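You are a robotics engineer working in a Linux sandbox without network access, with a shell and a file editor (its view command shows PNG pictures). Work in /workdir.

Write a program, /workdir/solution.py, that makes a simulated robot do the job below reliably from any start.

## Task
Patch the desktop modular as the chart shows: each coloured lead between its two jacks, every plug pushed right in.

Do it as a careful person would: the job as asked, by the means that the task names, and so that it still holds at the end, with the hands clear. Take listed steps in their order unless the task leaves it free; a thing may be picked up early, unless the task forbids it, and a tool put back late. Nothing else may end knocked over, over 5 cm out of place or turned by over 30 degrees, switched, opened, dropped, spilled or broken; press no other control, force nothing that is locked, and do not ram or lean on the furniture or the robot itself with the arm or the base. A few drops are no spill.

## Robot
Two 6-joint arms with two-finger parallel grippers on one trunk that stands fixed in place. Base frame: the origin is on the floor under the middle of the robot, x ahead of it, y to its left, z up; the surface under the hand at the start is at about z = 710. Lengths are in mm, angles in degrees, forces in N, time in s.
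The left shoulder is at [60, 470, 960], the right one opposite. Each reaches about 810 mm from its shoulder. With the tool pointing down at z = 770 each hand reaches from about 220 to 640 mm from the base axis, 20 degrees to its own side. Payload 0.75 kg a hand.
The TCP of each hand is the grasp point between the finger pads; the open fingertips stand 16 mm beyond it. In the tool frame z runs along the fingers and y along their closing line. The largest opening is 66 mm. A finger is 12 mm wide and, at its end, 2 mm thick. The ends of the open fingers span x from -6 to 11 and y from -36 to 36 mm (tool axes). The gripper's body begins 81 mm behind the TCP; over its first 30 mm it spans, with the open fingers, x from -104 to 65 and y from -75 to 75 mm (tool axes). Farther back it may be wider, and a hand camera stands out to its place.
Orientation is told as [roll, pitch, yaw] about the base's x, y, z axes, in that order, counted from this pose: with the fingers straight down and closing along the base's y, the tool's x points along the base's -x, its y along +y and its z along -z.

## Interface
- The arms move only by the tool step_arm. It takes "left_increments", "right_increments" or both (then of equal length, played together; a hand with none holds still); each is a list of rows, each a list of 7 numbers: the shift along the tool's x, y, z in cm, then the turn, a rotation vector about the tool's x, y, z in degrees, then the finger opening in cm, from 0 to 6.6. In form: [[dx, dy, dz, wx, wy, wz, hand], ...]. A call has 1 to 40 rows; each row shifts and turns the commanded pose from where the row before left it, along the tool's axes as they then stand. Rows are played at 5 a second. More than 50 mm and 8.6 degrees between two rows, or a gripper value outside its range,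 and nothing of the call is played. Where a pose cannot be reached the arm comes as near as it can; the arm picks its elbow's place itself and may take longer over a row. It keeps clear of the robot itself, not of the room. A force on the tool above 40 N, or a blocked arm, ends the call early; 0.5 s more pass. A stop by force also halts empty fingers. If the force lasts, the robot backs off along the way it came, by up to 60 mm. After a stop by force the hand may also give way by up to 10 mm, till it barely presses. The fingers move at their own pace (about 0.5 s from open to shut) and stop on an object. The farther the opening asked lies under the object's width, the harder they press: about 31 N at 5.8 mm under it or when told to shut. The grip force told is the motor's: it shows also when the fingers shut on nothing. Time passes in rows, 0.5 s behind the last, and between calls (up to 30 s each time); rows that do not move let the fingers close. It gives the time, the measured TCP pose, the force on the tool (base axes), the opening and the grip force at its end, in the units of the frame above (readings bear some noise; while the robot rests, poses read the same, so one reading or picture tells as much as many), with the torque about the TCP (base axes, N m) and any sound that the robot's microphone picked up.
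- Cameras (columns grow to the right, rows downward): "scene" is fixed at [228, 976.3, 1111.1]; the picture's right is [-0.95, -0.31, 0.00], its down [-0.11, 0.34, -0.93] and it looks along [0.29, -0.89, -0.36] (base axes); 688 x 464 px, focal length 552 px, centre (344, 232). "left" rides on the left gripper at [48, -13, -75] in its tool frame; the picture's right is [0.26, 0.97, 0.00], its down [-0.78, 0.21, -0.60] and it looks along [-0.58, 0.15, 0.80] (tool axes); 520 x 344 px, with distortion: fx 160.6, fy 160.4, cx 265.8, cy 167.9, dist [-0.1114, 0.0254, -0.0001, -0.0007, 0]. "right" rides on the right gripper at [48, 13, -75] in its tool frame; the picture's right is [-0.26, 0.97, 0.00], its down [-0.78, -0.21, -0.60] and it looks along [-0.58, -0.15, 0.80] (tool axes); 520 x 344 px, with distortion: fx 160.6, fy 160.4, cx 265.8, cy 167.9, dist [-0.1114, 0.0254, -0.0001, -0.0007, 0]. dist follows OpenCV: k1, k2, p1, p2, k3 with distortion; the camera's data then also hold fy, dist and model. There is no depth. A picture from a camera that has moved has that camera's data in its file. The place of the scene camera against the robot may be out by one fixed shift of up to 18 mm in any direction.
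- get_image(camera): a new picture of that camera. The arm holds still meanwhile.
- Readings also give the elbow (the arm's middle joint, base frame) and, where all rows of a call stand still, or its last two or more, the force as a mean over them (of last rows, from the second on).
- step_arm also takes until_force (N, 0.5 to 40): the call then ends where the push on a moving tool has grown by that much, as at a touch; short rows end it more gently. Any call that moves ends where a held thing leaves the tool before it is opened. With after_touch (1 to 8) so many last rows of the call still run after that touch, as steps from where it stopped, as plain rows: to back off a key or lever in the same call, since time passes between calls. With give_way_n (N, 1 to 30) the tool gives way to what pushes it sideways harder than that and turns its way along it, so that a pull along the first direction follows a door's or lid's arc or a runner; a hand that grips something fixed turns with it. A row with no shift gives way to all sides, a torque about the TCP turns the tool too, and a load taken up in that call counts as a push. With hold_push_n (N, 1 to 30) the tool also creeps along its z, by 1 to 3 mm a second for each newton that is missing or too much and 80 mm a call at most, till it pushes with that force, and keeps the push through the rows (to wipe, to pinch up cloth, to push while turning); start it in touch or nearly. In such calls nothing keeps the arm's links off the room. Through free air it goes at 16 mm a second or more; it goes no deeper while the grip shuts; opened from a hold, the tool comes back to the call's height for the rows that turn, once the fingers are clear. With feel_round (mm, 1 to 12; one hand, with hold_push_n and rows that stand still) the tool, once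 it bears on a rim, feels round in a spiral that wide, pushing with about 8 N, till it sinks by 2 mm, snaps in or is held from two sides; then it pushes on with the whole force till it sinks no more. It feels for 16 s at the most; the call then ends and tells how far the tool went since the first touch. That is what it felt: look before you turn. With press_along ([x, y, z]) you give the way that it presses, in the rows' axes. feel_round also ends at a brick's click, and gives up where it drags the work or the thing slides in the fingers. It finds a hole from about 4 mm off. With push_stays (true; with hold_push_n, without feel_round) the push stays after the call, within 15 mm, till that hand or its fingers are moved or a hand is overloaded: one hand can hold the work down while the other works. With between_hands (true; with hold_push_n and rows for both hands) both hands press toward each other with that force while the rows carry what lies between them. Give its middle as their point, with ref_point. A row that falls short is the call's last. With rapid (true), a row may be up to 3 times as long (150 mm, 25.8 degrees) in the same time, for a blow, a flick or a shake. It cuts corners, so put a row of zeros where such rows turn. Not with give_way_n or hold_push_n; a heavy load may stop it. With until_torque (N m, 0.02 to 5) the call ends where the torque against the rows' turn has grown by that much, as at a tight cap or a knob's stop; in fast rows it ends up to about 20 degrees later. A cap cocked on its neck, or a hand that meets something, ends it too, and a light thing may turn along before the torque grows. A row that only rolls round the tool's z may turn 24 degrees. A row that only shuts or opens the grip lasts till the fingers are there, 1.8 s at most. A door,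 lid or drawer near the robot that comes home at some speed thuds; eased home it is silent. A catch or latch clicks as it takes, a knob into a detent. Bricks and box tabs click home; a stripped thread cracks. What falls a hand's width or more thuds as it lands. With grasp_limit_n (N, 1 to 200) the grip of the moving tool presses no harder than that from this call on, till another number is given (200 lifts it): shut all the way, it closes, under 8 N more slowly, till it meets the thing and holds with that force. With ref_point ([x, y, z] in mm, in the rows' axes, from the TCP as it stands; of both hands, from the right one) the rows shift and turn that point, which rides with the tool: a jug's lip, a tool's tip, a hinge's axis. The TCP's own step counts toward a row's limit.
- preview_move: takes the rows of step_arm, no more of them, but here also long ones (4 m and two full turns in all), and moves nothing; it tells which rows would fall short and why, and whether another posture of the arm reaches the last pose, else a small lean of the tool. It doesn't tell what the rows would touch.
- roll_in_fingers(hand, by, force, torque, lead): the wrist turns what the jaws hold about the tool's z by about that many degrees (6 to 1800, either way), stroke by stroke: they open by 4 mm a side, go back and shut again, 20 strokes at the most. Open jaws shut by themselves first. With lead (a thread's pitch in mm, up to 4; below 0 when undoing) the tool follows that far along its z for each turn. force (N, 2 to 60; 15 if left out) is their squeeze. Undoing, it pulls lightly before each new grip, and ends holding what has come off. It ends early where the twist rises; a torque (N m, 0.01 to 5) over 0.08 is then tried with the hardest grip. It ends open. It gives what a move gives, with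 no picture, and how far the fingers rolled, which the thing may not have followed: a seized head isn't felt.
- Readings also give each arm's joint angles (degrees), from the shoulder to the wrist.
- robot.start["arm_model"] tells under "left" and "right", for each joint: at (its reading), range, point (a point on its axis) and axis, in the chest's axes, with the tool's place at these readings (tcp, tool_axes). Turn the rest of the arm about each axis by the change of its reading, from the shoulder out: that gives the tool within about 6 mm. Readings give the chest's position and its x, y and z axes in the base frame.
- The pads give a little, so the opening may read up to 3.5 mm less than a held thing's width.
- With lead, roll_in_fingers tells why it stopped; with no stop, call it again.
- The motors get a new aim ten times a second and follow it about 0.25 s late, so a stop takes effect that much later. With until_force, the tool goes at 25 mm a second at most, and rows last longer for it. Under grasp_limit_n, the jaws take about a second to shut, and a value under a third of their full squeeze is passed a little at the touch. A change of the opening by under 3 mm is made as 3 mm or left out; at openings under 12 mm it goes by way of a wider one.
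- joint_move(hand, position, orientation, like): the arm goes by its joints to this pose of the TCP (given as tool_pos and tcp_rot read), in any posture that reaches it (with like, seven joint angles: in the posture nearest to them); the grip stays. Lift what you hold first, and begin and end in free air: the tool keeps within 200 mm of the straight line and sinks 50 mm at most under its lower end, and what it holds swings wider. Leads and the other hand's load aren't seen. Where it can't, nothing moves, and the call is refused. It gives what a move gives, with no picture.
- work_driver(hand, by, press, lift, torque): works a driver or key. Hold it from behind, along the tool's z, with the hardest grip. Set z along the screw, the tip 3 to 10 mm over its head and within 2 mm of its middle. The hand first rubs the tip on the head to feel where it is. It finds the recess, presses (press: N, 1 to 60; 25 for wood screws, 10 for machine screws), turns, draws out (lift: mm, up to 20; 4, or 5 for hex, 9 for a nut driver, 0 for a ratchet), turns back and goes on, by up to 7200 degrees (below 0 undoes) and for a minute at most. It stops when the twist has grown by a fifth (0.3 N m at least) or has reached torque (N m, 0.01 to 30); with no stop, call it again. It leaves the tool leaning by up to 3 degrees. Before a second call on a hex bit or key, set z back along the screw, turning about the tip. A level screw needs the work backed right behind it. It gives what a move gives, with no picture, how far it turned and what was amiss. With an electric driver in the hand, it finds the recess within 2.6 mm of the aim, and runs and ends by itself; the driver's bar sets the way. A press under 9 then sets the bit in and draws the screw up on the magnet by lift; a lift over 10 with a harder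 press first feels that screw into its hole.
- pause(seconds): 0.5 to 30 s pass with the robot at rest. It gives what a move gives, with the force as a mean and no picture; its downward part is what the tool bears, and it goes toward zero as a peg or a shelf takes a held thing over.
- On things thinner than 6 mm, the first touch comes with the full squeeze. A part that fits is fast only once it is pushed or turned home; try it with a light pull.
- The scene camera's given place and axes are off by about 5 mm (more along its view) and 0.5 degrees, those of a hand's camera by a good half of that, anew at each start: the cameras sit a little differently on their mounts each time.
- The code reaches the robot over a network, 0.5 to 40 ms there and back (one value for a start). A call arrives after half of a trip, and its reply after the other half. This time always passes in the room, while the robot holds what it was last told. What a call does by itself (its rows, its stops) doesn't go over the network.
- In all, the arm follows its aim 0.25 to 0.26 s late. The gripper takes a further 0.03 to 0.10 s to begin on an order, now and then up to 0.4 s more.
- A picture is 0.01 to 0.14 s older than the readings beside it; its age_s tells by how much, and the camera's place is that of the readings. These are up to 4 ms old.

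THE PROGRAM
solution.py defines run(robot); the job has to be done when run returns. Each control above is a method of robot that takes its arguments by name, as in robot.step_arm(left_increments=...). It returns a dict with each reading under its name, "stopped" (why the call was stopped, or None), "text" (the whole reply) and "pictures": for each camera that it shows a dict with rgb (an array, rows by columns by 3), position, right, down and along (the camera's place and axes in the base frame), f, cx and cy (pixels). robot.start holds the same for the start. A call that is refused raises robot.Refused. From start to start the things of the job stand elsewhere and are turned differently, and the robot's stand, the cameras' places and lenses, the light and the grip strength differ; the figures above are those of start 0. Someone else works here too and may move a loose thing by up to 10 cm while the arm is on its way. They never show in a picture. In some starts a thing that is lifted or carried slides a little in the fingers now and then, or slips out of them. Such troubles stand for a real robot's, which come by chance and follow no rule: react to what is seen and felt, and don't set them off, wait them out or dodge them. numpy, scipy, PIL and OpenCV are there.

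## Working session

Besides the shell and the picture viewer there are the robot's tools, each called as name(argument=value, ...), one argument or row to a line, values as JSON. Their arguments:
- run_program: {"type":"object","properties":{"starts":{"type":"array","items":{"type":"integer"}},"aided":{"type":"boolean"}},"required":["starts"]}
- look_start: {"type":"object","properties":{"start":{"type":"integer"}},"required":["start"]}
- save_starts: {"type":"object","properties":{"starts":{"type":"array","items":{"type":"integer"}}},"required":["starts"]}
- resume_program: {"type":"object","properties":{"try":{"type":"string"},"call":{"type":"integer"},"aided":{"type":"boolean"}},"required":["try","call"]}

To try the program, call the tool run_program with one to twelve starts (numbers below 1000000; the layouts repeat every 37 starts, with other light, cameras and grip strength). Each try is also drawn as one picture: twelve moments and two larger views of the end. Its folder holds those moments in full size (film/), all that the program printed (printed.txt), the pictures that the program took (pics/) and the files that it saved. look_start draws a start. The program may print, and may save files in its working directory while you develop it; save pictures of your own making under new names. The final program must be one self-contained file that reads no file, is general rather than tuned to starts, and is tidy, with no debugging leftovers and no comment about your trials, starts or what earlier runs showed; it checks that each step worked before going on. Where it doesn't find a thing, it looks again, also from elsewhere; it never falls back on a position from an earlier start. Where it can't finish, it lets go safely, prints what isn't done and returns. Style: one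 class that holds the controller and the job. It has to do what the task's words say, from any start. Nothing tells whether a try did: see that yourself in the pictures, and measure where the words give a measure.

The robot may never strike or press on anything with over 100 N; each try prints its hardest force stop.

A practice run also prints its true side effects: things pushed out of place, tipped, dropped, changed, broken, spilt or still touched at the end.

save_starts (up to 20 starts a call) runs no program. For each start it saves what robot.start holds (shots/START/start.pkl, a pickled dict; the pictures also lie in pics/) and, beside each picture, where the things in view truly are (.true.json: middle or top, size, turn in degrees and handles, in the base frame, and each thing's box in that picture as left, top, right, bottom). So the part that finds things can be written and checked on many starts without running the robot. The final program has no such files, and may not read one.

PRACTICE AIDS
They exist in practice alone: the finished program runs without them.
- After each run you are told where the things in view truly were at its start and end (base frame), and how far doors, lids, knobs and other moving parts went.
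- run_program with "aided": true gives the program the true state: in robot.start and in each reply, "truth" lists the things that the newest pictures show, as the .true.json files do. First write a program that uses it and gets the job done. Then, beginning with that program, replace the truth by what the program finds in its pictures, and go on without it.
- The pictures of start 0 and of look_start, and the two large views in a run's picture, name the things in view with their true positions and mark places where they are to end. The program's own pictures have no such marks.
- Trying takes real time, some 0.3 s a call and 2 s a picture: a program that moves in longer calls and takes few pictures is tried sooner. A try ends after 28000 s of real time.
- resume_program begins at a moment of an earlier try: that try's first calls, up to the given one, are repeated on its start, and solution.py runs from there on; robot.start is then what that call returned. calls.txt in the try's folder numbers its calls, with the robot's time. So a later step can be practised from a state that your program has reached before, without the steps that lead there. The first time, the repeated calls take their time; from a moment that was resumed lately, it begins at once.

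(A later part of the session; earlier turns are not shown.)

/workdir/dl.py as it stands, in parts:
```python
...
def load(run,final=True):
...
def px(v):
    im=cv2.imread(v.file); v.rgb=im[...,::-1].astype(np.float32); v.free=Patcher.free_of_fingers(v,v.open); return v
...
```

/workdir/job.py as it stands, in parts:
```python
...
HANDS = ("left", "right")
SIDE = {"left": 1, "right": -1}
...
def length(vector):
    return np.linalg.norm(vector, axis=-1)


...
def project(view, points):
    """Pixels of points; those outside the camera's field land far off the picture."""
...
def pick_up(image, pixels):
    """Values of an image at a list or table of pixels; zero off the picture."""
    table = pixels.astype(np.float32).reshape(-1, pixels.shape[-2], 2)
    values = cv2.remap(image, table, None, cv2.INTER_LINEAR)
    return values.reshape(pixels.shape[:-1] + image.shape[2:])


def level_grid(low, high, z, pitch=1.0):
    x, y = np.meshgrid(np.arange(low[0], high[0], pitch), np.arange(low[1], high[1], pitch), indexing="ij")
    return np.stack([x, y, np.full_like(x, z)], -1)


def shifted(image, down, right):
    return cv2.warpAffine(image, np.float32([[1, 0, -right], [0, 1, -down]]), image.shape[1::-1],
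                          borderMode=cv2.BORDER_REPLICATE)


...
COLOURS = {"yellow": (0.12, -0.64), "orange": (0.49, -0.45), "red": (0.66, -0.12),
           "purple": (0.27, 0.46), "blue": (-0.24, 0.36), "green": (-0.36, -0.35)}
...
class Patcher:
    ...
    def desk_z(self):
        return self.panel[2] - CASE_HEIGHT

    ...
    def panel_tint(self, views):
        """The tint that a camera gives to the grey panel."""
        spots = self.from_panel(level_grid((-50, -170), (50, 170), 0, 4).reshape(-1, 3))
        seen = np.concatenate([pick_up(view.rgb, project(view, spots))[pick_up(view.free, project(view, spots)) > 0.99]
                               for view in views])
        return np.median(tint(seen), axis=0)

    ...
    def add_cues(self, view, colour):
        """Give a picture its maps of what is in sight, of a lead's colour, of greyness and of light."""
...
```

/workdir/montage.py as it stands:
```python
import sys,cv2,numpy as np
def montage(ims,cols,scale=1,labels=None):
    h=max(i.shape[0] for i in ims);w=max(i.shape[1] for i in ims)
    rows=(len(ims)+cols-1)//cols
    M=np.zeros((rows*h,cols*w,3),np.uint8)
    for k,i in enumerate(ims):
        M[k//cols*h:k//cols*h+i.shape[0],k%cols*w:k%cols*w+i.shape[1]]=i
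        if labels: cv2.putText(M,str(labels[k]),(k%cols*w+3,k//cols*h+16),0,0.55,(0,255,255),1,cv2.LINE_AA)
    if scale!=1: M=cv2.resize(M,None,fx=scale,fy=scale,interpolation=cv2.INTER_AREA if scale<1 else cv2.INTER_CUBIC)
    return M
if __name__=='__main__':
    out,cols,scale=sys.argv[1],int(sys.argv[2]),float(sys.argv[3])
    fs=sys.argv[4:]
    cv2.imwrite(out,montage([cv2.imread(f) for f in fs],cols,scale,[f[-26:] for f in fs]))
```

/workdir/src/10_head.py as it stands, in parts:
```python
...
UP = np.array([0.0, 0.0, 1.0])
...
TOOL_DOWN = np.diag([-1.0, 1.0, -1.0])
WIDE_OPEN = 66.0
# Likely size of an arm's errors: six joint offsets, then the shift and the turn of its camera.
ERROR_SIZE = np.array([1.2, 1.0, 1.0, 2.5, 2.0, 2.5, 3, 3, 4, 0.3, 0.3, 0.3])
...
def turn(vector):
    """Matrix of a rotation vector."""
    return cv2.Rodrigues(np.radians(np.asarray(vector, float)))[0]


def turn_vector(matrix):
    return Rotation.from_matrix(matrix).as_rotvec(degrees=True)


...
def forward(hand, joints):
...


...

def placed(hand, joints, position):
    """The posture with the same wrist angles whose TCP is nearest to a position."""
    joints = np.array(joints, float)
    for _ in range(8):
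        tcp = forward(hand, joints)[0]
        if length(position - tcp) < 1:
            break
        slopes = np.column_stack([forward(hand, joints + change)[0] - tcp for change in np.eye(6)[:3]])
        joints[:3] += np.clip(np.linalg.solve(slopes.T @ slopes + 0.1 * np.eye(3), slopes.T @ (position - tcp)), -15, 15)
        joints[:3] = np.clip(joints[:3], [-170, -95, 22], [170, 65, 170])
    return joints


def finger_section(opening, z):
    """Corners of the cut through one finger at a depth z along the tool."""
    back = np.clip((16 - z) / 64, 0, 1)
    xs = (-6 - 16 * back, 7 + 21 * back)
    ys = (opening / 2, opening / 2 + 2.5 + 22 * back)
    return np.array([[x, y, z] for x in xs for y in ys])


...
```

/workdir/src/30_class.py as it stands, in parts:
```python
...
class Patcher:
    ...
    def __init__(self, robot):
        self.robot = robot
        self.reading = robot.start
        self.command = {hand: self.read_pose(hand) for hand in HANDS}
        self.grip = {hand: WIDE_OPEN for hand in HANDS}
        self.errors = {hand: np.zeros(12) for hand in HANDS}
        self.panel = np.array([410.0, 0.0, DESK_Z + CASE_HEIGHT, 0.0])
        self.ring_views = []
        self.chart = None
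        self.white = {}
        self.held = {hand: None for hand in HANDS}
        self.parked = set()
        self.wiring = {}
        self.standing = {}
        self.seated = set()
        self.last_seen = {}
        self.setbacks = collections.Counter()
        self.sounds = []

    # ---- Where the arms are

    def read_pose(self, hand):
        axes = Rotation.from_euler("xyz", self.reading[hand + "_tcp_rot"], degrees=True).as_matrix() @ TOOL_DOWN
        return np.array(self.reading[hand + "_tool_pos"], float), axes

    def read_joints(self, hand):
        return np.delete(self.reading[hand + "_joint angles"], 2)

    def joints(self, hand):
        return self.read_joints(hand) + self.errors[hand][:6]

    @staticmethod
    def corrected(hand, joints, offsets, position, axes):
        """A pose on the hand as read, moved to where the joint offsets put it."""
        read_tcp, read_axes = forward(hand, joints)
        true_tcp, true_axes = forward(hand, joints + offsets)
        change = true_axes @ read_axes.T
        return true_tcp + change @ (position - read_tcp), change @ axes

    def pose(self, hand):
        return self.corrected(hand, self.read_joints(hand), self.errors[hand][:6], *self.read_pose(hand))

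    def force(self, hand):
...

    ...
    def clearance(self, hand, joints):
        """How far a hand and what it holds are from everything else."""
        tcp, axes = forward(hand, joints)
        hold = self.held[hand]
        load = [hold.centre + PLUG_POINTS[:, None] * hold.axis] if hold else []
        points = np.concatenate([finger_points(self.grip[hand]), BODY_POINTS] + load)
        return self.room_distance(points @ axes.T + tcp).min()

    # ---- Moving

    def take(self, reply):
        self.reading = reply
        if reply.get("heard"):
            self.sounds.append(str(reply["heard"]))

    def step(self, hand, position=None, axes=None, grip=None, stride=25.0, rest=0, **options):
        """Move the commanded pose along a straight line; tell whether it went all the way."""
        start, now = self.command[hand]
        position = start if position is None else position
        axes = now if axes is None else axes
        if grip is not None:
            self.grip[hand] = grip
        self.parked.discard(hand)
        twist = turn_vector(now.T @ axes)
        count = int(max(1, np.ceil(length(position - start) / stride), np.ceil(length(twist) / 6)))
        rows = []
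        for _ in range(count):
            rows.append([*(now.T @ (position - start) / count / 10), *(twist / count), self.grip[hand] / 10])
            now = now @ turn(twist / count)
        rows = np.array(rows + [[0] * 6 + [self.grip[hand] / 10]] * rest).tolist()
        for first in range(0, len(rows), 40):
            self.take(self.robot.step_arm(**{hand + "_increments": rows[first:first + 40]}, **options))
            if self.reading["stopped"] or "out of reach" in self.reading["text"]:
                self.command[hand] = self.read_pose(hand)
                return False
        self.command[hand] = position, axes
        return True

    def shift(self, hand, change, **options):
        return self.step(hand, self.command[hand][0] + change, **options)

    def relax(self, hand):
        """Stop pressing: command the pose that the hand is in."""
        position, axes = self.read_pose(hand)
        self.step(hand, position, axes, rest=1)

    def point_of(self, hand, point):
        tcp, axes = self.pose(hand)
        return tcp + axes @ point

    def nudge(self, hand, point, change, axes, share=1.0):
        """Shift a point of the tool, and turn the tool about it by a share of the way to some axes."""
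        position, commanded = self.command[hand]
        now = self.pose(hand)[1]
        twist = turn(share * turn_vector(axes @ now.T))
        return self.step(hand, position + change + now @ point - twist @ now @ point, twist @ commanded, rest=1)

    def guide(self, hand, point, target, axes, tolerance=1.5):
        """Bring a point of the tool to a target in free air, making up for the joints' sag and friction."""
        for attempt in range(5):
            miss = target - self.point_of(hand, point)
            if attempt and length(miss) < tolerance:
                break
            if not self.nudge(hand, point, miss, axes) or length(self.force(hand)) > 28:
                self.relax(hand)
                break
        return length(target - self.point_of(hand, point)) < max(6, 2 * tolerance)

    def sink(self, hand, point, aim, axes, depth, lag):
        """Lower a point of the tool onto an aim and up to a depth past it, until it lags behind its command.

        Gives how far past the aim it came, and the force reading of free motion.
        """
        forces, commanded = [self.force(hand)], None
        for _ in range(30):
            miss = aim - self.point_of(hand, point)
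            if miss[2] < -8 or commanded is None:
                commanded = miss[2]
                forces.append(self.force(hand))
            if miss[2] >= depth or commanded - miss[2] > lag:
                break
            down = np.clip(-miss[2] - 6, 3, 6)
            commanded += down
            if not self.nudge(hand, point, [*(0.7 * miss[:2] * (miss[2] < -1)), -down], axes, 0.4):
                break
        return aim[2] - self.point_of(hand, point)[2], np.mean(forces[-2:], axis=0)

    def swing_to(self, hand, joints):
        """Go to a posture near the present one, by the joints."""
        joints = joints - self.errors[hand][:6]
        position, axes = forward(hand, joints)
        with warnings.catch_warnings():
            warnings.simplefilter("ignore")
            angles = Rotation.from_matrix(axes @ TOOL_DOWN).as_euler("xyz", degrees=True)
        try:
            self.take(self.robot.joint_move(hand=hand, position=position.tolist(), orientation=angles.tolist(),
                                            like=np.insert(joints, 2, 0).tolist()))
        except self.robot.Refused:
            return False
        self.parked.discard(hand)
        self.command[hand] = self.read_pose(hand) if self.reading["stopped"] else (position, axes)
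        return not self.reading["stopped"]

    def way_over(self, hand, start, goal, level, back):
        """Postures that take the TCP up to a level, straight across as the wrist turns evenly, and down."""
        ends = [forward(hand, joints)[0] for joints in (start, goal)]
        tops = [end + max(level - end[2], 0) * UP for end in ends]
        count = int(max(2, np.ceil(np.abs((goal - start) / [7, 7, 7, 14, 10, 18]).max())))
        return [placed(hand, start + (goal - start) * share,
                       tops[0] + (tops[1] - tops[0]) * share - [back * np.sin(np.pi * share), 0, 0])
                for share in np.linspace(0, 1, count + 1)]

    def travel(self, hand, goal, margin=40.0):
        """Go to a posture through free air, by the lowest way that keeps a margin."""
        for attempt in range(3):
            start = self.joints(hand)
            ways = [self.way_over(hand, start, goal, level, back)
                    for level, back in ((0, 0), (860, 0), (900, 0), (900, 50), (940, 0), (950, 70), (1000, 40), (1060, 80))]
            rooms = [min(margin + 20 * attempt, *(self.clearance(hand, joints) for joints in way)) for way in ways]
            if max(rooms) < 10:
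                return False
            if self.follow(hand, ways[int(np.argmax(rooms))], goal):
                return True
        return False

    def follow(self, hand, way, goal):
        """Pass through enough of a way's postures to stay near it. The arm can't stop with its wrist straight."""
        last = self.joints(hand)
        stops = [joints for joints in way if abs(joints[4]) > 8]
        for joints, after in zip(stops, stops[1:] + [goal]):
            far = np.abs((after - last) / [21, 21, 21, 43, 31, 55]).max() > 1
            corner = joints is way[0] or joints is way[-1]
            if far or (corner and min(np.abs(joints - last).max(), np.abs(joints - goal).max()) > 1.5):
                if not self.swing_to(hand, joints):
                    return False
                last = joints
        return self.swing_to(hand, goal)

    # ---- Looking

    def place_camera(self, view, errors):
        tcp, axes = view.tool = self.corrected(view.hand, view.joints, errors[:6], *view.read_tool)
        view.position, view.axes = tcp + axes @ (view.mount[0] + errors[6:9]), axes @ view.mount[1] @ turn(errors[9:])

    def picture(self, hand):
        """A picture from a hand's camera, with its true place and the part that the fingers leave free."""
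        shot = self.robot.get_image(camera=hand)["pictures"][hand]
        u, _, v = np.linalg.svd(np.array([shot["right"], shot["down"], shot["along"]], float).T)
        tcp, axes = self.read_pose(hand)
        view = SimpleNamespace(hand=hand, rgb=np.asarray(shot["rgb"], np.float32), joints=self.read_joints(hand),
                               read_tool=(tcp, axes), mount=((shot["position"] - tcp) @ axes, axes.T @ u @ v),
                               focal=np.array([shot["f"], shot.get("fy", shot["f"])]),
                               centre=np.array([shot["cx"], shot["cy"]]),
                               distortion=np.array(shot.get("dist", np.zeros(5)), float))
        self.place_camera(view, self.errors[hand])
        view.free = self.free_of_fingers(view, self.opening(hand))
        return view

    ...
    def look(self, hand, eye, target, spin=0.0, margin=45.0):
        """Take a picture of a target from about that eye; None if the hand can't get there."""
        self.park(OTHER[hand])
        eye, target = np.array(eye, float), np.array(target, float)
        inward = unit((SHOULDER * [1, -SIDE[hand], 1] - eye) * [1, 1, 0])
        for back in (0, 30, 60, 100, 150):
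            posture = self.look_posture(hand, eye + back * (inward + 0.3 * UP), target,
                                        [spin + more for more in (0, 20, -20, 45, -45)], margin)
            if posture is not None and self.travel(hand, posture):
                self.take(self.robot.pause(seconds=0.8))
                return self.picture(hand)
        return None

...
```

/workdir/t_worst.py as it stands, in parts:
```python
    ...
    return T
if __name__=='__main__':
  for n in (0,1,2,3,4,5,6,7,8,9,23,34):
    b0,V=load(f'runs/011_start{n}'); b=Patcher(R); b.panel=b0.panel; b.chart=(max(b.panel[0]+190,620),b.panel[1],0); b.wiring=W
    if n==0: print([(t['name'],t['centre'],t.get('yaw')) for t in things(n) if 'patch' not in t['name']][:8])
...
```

run_program(
  starts=[0],
)

```text
start 0: the program ran to its end; ended at 77 s after 72 calls; force stops 0; side effects: ms yellow lead a is still touched; picture: runs/021_start0/film.png
truly, at the start (base frame, mm): blue patch lead middle [465.0, 554.0, 713.0]; blue patch plug middle [608.0, 513.0, 717.0], turned -114.0 degrees; blue patch plug middle [591.0, 476.0, 717.0], turned -114.0 degrees; orange patch lead middle [545.0, 336.0, 713.0]; orange patch plug middle [674.0, 366.0, 717.0], turned -63.0 degrees; orange patch plug middle [692.0, 330.0, 717.0], turned -63.0 degrees; yellow patch lead middle [448.0, 278.0, 713.0]; yellow patch plug middle [580.0, 308.0, 717.0], turned -66.0 degrees; yellow patch plug middle [597.0, 272.0, 717.0], turned -65.0 degrees; purple patch lead middle [427.0, -234.0, 713.0]; purple patch plug middle [567.0, -187.0, 717.0], turned -79.0 degrees; purple patch plug middle [575.0, -226.0, 717.0], turned -79.0 degrees; green patch lead middle [550.0, -201.0, 715.0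]; green patch plug middle [690.0, -226.0, 717.0], turned -101.0 degrees; red patch lead middle [461.0, -348.0, 713.0]; red patch plug middle [604.0, -385.0, 717.0], turned -112.0 degrees
truly, at the end (base frame, mm): blue patch lead middle [465.0, 554.0, 713.0]; blue patch plug middle [608.0, 513.0, 717.0], turned -114.0 degrees; blue patch plug middle [591.0, 476.0, 717.0], turned -114.0 degrees; orange patch lead middle [545.0, 336.0, 713.0]; orange patch plug middle [674.0, 366.0, 717.0], turned -63.0 degrees; orange patch plug middle [692.0, 330.0, 717.0], turned -63.0 degrees; yellow patch lead middle [442.0, 259.0, 777.0]; yellow patch plug middle [516.0, 273.0, 845.0], turned -22.0 degrees; yellow patch plug middle [599.0, 270.0, 717.0], turned -68.0 degrees; purple patch lead middle [427.0, -234.0, 713.0]; purple patch plug middle [567.0, -187.0, 717.0], turned -79.0 degrees; purple patch plug middle [575.0, -226.0, 717.0], turned -79.0 degrees; green patch lead middle [550.0, -201.0, 715.0]; green patch plug middle [697.0, -187.0, 717.0], turned -101.0 degrees; green patch plug middle [690.0, -226.0, 717.0], turned -101.0 degrees; red patch lead middle [461.0, -348.0, 713.0]
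```

```bash
cd /workdir && cut -c1-220 runs/021_start0/log.txt
```

```text
empty [0, 0, 0, 0, 0, 0] True [ 33.8  19.  122.3  36.5 -12.4 -67.9]
empty [0, 0, 0, 0, 25, 0] True [ 33.8  19.  122.3  36.7  12.6 -68. ]
empty [0, 0, 0, 0, -12, 0] True [ 33.7  19.  122.1  36.4 -23.8 -67.9]
empty [0, 0, 0, -36, 0, 0] True [ 33.8  19.  122.2  -0.6 -11.9 -66.8]
empty [0, 0, 0, 30, 0, 0] True [ 33.6  18.9 122.3  65.5 -11.8 -66.8]
empty [0, 0, 0, 0, 0, 40] True [ 33.6  19.  122.3  35.2 -12.  -26.9]
empty [0, 0, 0, 0, 0, -40] True [  33.7   18.9  122.2   36.1  -11.9 -107.3]
empty [0, -12, -10, 0, 0, 0] True [ 33.6   8.4 113.   36.1 -11.8 -67.7]
empty [-15, 0, 0, 0, 0, 0] True [ 19.   19.  122.4  35.2 -12.3 -66.7]
empty [0, 0, 0, 0, 12, 0] True [ 33.7  18.9 122.3  30.9  -0.2 -62.4]
36  find_plugs  -> (plug([595. 270. 718.] yaw 23 pitch 0 s 1.70), plug([579. 305. 718.] yaw 24 pitch 0 s 1.66))
54  sink miss [-2.4  0.6  1.6] F [-5.7  2.5  8.2] -> (1.59, [-5.7  2.2  5. ])
58  check_hold hold([32.1 -1.4  1.4  0.1  1.7] paint 0.93 edges 0.78) open 12.4  -> True
58  take_loose  -> True
60    REFUSED joint_move [482.3 217.  862.1] [ 33.9  18.8   0.  122.2  36.3 -12.5 -67.3] it found no way there; nothing moved
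held [0, 0, 0, 0, 0, 0] False [ 25.   17.8 114.   -8.9  12.8 -76.8]
held [0, 0, 0, 0, 25, 0] True [ 33.6  19.  122.2  36.2  12.9 -67.6]
62    REFUSED joint_move [509.1 227.3 892.4] [ 33.9  18.8   0.  122.2  36.3 -24.5 -67.3] it found no way there; nothing moved
held [0, 0, 0, 0, -12, 0] False [ 25.1  17.7 114.8  -7.   12.6 -77.8]
held [0, 0, 0, -36, 0, 0] True [ 33.8  19.  122.2  -0.9 -11.8 -66.9]
64    REFUSED joint_move [478.9 236.2 851.1] [ 33.9  18.8   0.  122.2  66.3 -12.5 -67.3] it found no way there; nothing moved
held [0, 0, 0, 30, 0, 0] False [ 24.9  17.8 114.9  -5.1  11.9 -80. ]
64    REFUSED joint_move [482.3 217.  862.1] [ 33.9  18.8   0.  122.2  36.3 -12.5 -27.3] it found no way there; nothing moved
held [0, 0, 0, 0, 0, 40] False [ 24.9  17.8 114.9  -5.1  11.9 -80. ]
64    REFUSED joint_move [482.3 217.  862.1] [  33.9   18.8    0.   122.2   36.3  -12.5 -107.3] it found no way there; nothing moved
held [0, 0, 0, 0, 0, -40] False [ 24.9  17.8 114.9  -5.1  11.9 -80. ]
64    REFUSED joint_move [ 526.2  187.6 1041.3] [ 33.9   6.8   0.  112.2  36.3 -12.5 -67.3] it found no way there; nothing moved
held [0, -12, -10, 0, 0, 0] False [ 24.9  17.8 114.9  -5.1  11.9 -80. ]
64    REFUSED joint_move [533.4 335.  862.1] [ 18.9  18.8   0.  122.2  36.3 -12.5 -67.3] it found no way there; nothing moved
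held [-15, 0, 0, 0, 0, 0] False [ 24.9  17.8 114.9  -5.1  11.9 -80. ]
64    REFUSED joint_move [449.5 209.5 837.4] [ 33.9  18.8   0.  122.2  36.3  -0.5 -67.3] it found no way there; nothing moved
held [0, 0, 0, 0, 12, 0] False [ 24.9  17.8 114.9  -5.1  11.9 -80. ]
```

```bash
cd /workdir
cat > t_cross.py <<'E'
from dl import *
def colour_mosaic(b,views,low,high):
    grid=level_grid(low,high,b.desk_z()+5,1.5); best=np.zeros(grid.shape[:2]); rgb=np.zeros(grid.shape,np.float32); maps={c:np.zeros(grid.shape[:2],np.float32) for c in COLOURS}
    for v in views:
        p=project(v,grid); w=pick_up(v.free,p)*((v.position[2]-grid[...,2])/length(grid-v.position)**2); use=w>best; best=np.maximum(w,best)
        rgb[use]=pick_up(v.rgb,p)[use]
        for c in COLOURS:
            b.add_cues(v,c); maps[c][use]=pick_up(v.cues[...,1],p)[use]
    return rgb,maps
def crossings(maps):
    out=[]
    lines={}
    for c,m in maps.items():
        m=m-cv2.medianBlur((m*255).astype(np.uint8),21)/np.float32(255)
        wide=cv2.dilate(m,np.ones((2,2)))
        lines[c]=m,[np.min([shifted(wide,r*np.cos(a),r*np.sin(a)) for r in (-9,-6.5,6.5,9)],axis=0) for a in np.arange(18)*np.pi/18]
    for top,under in itertools.permutations(maps,2):
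        s=np.minimum(np.max(lines[under][1],axis=0),lines[top][0]-lines[under][0])
        lab,n=ndimage.label(cv2.dilate((s>0.3).astype(np.uint8),np.ones((7,7))))
        for k in range(1,n+1): out.append((top,under,ndimage.maximum_position(s,lab,k),s[lab==k].max()))
    return out
if __name__=='__main__':
    ims=[];L=[]
    for n in sys.argv[1:]:
        b,V=load(f'runs/011_start{n}'); b.white={h:b.panel_tint([px(v) for v in V if v.hand==h and v.tag=='cal']) for h in HANDS}
        for h in HANDS:
            vs=[px(v) for v in V if v.hand==h and v.tag in ('survey','A','B')]
            y=sorted((b.panel[1]+SIDE[h]*170,b.panel[1]+SIDE[h]*560)); rgb,maps=colour_mosaic(b,vs,(260,y[0]),(760,y[1]))
            X=crossings(maps)
            if not X: continue
            im=cv2.resize(rgb[...,::-1].astype(np.uint8),None,fx=1.3,fy=1.3,interpolation=cv2.INTER_CUBIC)
            for t,u,(i,j),s in X:
                cv2.circle(im,(int(j*1.3),int(i*1.3)),11,(255,255,255),1); cv2.putText(im,f'{t[0]}/{u[0]}{s*10:.0f}',(int(j*1.3)+12,int(i*1.3)),0,.45,(0,0,0),1,cv2.LINE_AA)
            ims.append(im);L.append(n+h[0])
            if n==sys.argv[1]: print([(v.tag,v.position.round()) for v in vs])
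    cv2.imwrite('v.png',montage(ims,5,1,L))
E
python3 t_cross.py 0 1 2 3 4 5 6 7 8 9 23 34
```

```text
[('survey', array([ 497.,  263., 1037.])), ('survey', array([599., 441., 994.])), ('survey', array([470., 434., 985.])), ('survey', array([462., 222., 991.])), ('A', array([589., 520., 888.])), ('B', array([455., 512., 800.])), ('A', array([587., 368., 906.])), ('A', array([459., 333., 923.])), ('B', array([467., 198., 806.]))]
[('survey', array([ 494., -270., 1041.])), ('survey', array([ 596., -448., 1000.])), ('survey', array([ 467., -439.,  991.])), ('survey', array([ 462., -228.,  997.])), ('A', array([ 464., -317.,  915.])), ('B', array([ 428., -239.,  810.]))]
```

View /workdir/v.png

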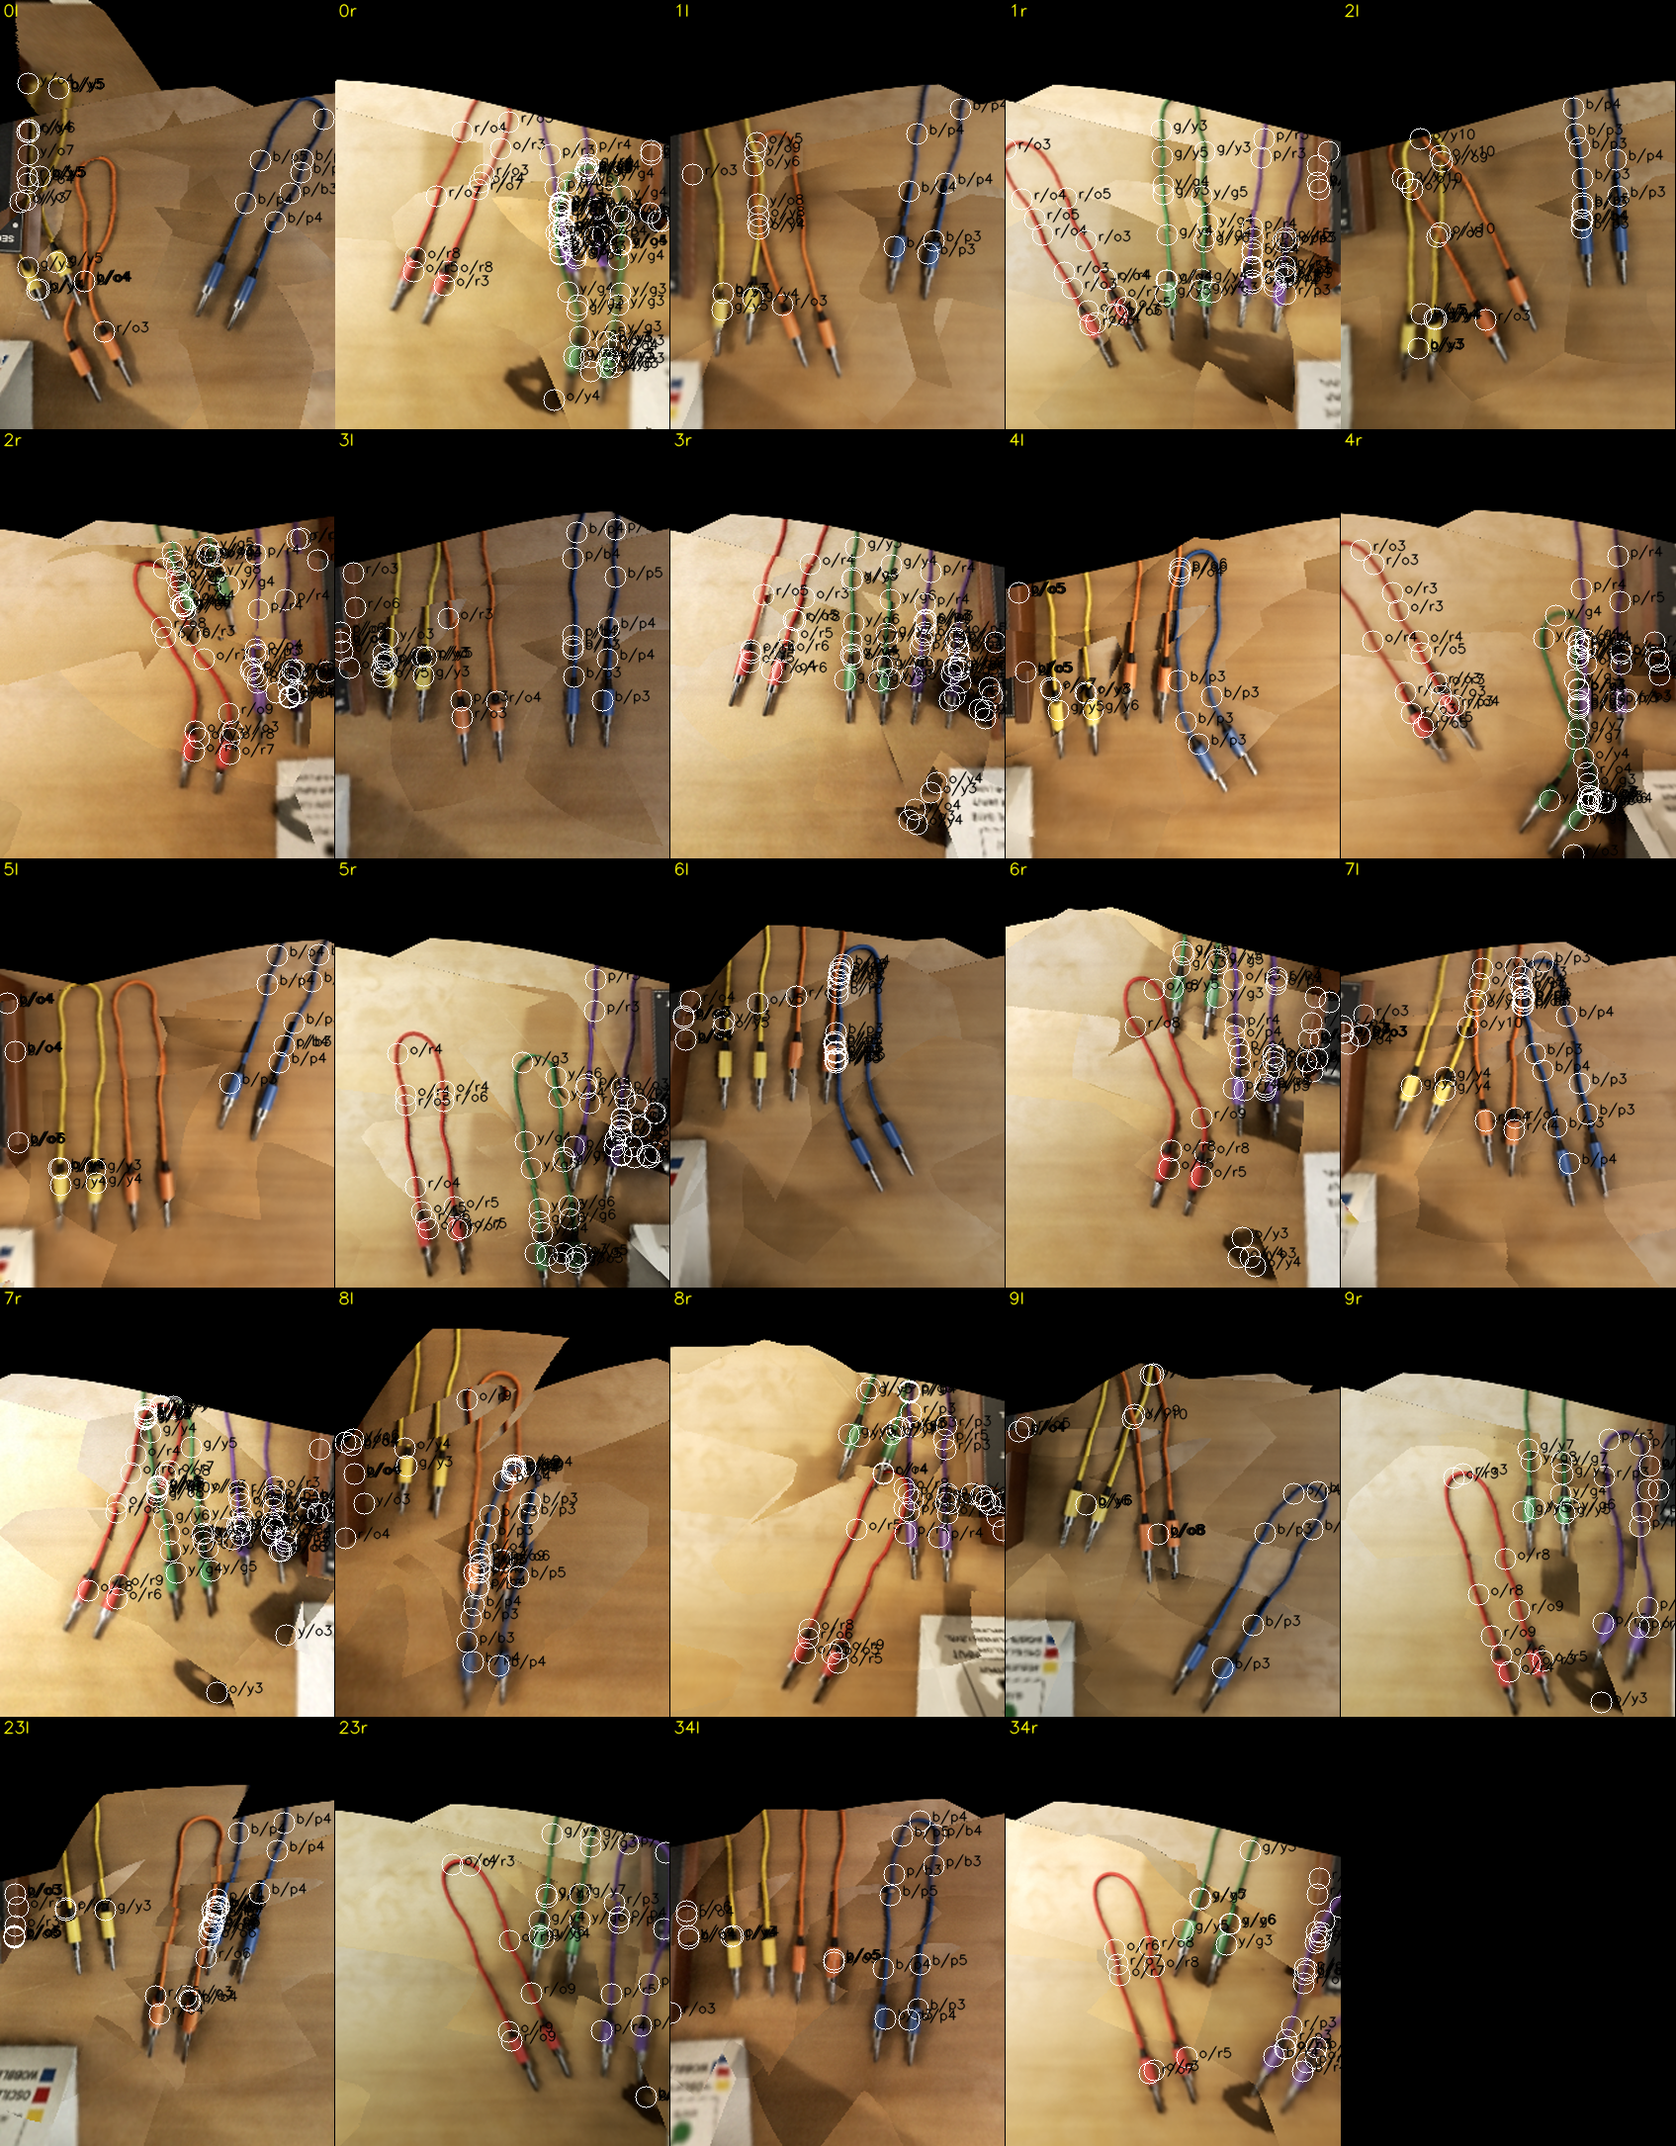

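```bash
cd /workdir && cp -r src src_ctx3 && python3 - <<'E'
import re
p='src/10_head.py'; s=open(p).read()
s=s.replace('''# Likely size of an arm's errors''','''# How far a motor's aim has to lead its joint, against friction and weight, to turn it down and up.
LAG_DOWN = np.array([-0.12, -1.85, -0.86, -0.28, -0.28, -0.15])
LAG_UP = np.array([0.12, -0.27, 0.07, 0.22, 0.26, 0.15])
# Likely size of an arm's errors''')
a=s.index('def placed('); b=s.index('def finger_section')
s=s[:a]+'''def posed(hand, joints, position, axes):
    """The posture with a pose, next to a posture that nearly has it."""
    joints = np.array(joints, float)

    def offset(pose, origin):
        return np.concatenate([pose[0] - origin[0], 170 * cv2.Rodrigues(pose[1] @ origin[1].T)[0][:, 0]])

    for _ in range(3):
        now = forward(hand, joints)
        slopes = 10 * np.column_stack([offset(forward(hand, joints + change), now) for change in 0.1 * np.eye(6)])
        joints += np.linalg.solve(slopes.T @ slopes + 0.05 * np.eye(6), slopes.T @ offset((position, axes), now))
    return joints


def placed(hand, joints, position, point=(0, 0, 0), tolerance=1.0):
    """The posture with the same wrist angles that brings a point of the tool nearest to a position."""
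    joints = np.array(joints, float)

    def place(posture):
        tcp, axes = forward(hand, posture)
        return tcp + axes @ point

    for _ in range(8):
        now = place(joints)
        if length(position - now) < tolerance:
            break
        slopes = np.column_stack([place(joints + change) - now for change in np.eye(6)[:3]])
        joints[:3] += np.clip(np.linalg.solve(slopes.T @ slopes + 0.1 * np.eye(3), slopes.T @ (position - now)), -15, 15)
        joints[:3] = np.clip(joints[:3], [-170, -95, 22], [170, 65, 170])
    return joints


def rows_needed(start, end, stride, twist):
    """How many rows of a length and an angle lie between two poses."""
    return max(length(end[0] - start[0]) / stride, length(turn_vector(start[1].T @ end[1])) / twist)


'''+s[b:]
open(p,'w').write(s)

p='src/30_class.py'; s=open(p).read()
s=s.replace('''        self.reading = robot.start
        self.command = {hand: self.read_pose(hand) for hand in HANDS}
''','''        self.sounds = []
        self.take(robot.start)
        self.command = {hand: self.read_pose(hand) for hand in HANDS}
        self.sag = {hand: np.zeros(6) for hand in HANDS}
''').replace('''        self.setbacks = collections.Counter()
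        self.sounds = []
''','''        self.setbacks = collections.Counter()
''')
a=s.index('    def read_joints'); b=s.index('    @staticmethod\n    def corrected')
s=s[:a]+'''    def take(self, reply):
        """Keep a reply. The joint angles are refined by the pose, which is read more finely."""
        self.reading = reply
        self.read_joints = {hand: posed(hand, np.delete(reply[hand + "_joint angles"], 2), *self.read_pose(hand))
                            for hand in HANDS}
        if reply.get("heard"):
            self.sounds.append(str(reply["heard"]))

    def joints(self, hand):
        return self.read_joints[hand] + self.errors[hand][:6]

'''+s[b:]
s=s.replace('''        return self.corrected(hand, self.read_joints(hand), self.errors[hand][:6], *self.read_pose(hand))
''','''        return forward(hand, self.joints(hand))

    def point_of(self, hand, point):
        tcp, axes = self.pose(hand)
        return tcp + axes @ point
''').replace('joints=self.read_joints(hand)','joints=self.read_joints[hand]')
a=s.index('    # ---- Moving'); b=s.index('    # ---- Looking')
s=s[:a]+'''    # ---- Moving

    def play(self, hand, poses, rest=0):
        """Move the commanded pose through some poses, a row for each; tell whether it went all the way."""
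        self.parked.discard(hand)
        rows, (position, axes) = [], self.command[hand]
        for end in poses + poses[-1:] * rest:
            count = int(rows_needed((position, axes), end, 48, 8.2)) + 1
            twist = turn_vector(axes.T @ end[1]) / count
            for _ in range(count):
                rows.append(np.array([*(axes.T @ (end[0] - position) / count / 10), *twist, self.grip[hand] / 10]).tolist())
                axes = axes @ turn(twist)
            position, axes = end
        for first in range(0, len(rows), 40):
            self.take(self.robot.step_arm(**{hand + "_increments": rows[first:first + 40]}))
            if self.reading["stopped"] or "out of reach" in self.reading["text"]:
                self.command[hand] = self.read_pose(hand)
                return False
        self.command[hand] = poses[-1]
        return True

    def set_grip(self, hand, opening, rest=2):
        self.grip[hand] = opening
        return self.play(hand, [self.command[hand]], rest)

    def go(self, hand, way, stride=35.0, rest=0):
        """Follow some postures at an even pace, aiming each motor ahead by what its joint lags."""
        way = np.array([self.joints(hand), *way])
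        poses = [forward(hand, joints) for joints in way]
        marks = np.cumsum([0] + [1e-6 + rows_needed(*pair, stride, 7) for pair in zip(poses, poses[1:])])
        stops = np.linspace(0, marks[-1], int(marks[-1]) + 2)
        way = np.column_stack([np.interp(stops, marks, angles) for angles in way.T]) - self.errors[hand][:6]
        lag = posed(hand, way[0], *self.command[hand]) - way[0]
        aims = []
        for joints, change in zip(way[1:], np.diff(way, axis=0)):
            lag = np.where(np.abs(change) < 0.02, lag, np.where(change > 0, LAG_UP, LAG_DOWN) + self.sag[hand])
            aims.append(forward(hand, joints + lag))
        return self.play(hand, aims, rest)

    def shift(self, hand, *changes, stride=15.0, rest=0):
        """Move the tool in straight lines without turning it."""
        way, (position, axes) = [self.joints(hand)], self.pose(hand)
        for change in changes:
            count = int(length(change) / 15) + 1
            for _ in range(count):
                position = position + change / count
                way.append(posed(hand, way[-1], position, axes))
        return self.go(hand, way[1:], stride, rest)

    def relax(self, hand):
        """Stop pressing on anything."""
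        return self.play(hand, [forward(hand, self.read_joints[hand] + (LAG_UP + LAG_DOWN) / 2)])

    def creep(self, hand, point, target, wrist=None, stride=12.0):
        """Move a point of the tool by the three big joints; the wrist, which moves in jerks, is left alone unless given."""
        goal = self.joints(hand)
        goal[3:] = goal[3:] if wrist is None else wrist
        goal = placed(hand, goal, target, point, 0.05)
        return goal if self.go(hand, [goal], stride) else None

    def guide(self, hand, point, target, wrist=None, tolerance=1.5):
        """Bring a point of the tool to a target in free air, learning how much the arm sags there."""
        for attempt in range(4):
            goal = self.creep(hand, point, target, None if attempt else wrist)
            if goal is None or length(self.force(hand)) > 28:
                self.relax(hand)
                return False
            self.sag[hand][:3] = np.clip(self.sag[hand] + 0.5 * (goal - self.joints(hand)), -0.6, 0.6)[:3]
            miss = length((target - self.point_of(hand, point)) * [1, 1, 0.5])
            if miss < tolerance:
                break
        return miss < 3 * tolerance

    def lower(self, hand, point, aim, depths, lag, steer=True):
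        """Lower a point of the tool through some depths below an aim until it lags; gives the depth that it reached."""
        for depth in depths:
            now = self.point_of(hand, point)
            spot = aim if steer and now[2] > aim[2] + 0.5 else now
            moved = self.creep(hand, point, np.array([*spot[:2], aim[2] - depth]), stride=3) is not None
            reached = aim[2] - self.point_of(hand, point)[2]
            if not moved or depth - reached > lag:
                break
        return reached

    def wrist_for(self, hand, point, target, axes):
        """The wrist angles that the arm needs to have the tool's axes so when a point of it is at a target."""
        return posed(hand, self.joints(hand), target - axes @ point, axes)[3:]

    def swing_to(self, hand, joints):
        """Go to a posture by the joints, for a wrist that has come out of its straight pose the wrong way round."""
        joints = joints - self.errors[hand][:6]
        position, axes = forward(hand, joints)
        with warnings.catch_warnings():
            warnings.simplefilter("ignore")
            angles = Rotation.from_matrix(axes @ TOOL_DOWN).as_euler("xyz", degrees=True)
        try:
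            self.take(self.robot.joint_move(hand=hand, position=position.tolist(), orientation=angles.tolist(),
                                            like=np.insert(joints, 2, 0).tolist()))
        except self.robot.Refused:
            return False
        self.command[hand] = self.read_pose(hand) if self.reading["stopped"] else (position, axes)
        return not self.reading["stopped"]

    def way_over(self, hand, start, goal, level, back):
        """Postures that take the TCP up to a level, straight across as the wrist turns evenly, and down."""
        ends = [forward(hand, joints)[0] for joints in (start, goal)]
        tops = [end + max(level - end[2], 0) * UP for end in ends]
        count = int(max(2, np.ceil(np.abs((goal - start) / [7, 7, 7, 14, 10, 18]).max())))
        return [placed(hand, start + (goal - start) * share,
                       tops[0] + (tops[1] - tops[0]) * share - [back * np.sin(np.pi * share), 0, 0])
                for share in np.linspace(0, 1, count + 1)]

    def travel(self, hand, goal, margin=45.0):
        """Go to a posture through free air, by the lowest way that keeps a margin."""
        self.sag[hand] = np.zeros(6)
        for attempt in range(3):
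            start = self.joints(hand)
            ways = [self.way_over(hand, start, goal, level, back)
                    for level, back in ((0, 0), (860, 0), (900, 0), (900, 50), (940, 0), (950, 70), (1000, 40), (1060, 80))]
            rooms = [min(margin + 20 * attempt, *(self.clearance(hand, joints) for joints in way)) for way in ways]
            if max(rooms) < 10:
                return False
            went = self.go(hand, ways[int(np.argmax(rooms))] + [goal], 25 if self.held[hand] else 35, rest=2)
            if went and (np.abs(self.joints(hand) - goal).max() < 8 or self.swing_to(hand, goal)):
                return True
        return False

'''+s[b:]
s=s.replace('''                self.take(self.robot.pause(seconds=0.8))
''','')
open(p,'w').write(s)
E
grep -n "def look_down" -A8 src/40_plugs.py | head -12
```

```text
105:    def look_down(self, spot, height, aside=0.0):
106-        """A picture of a spot on the desk, taken by the hand on its side."""
107-        hand = "left" if spot[1] > 0 else "right"
108-        target = np.array([spot[0], spot[1], self.desk_z()])
109-        return self.look(hand, target + [-30, aside * SIDE[hand], height], target, margin=35)
110-
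111-    def search(self, colour):
112-        """Yield the loose plugs of a colour that each of ever more pictures shows, likely places first."""
113-        side = 1 if self.last_seen.get(colour, [[0, 1]])[0][1] > 0 else -1
```

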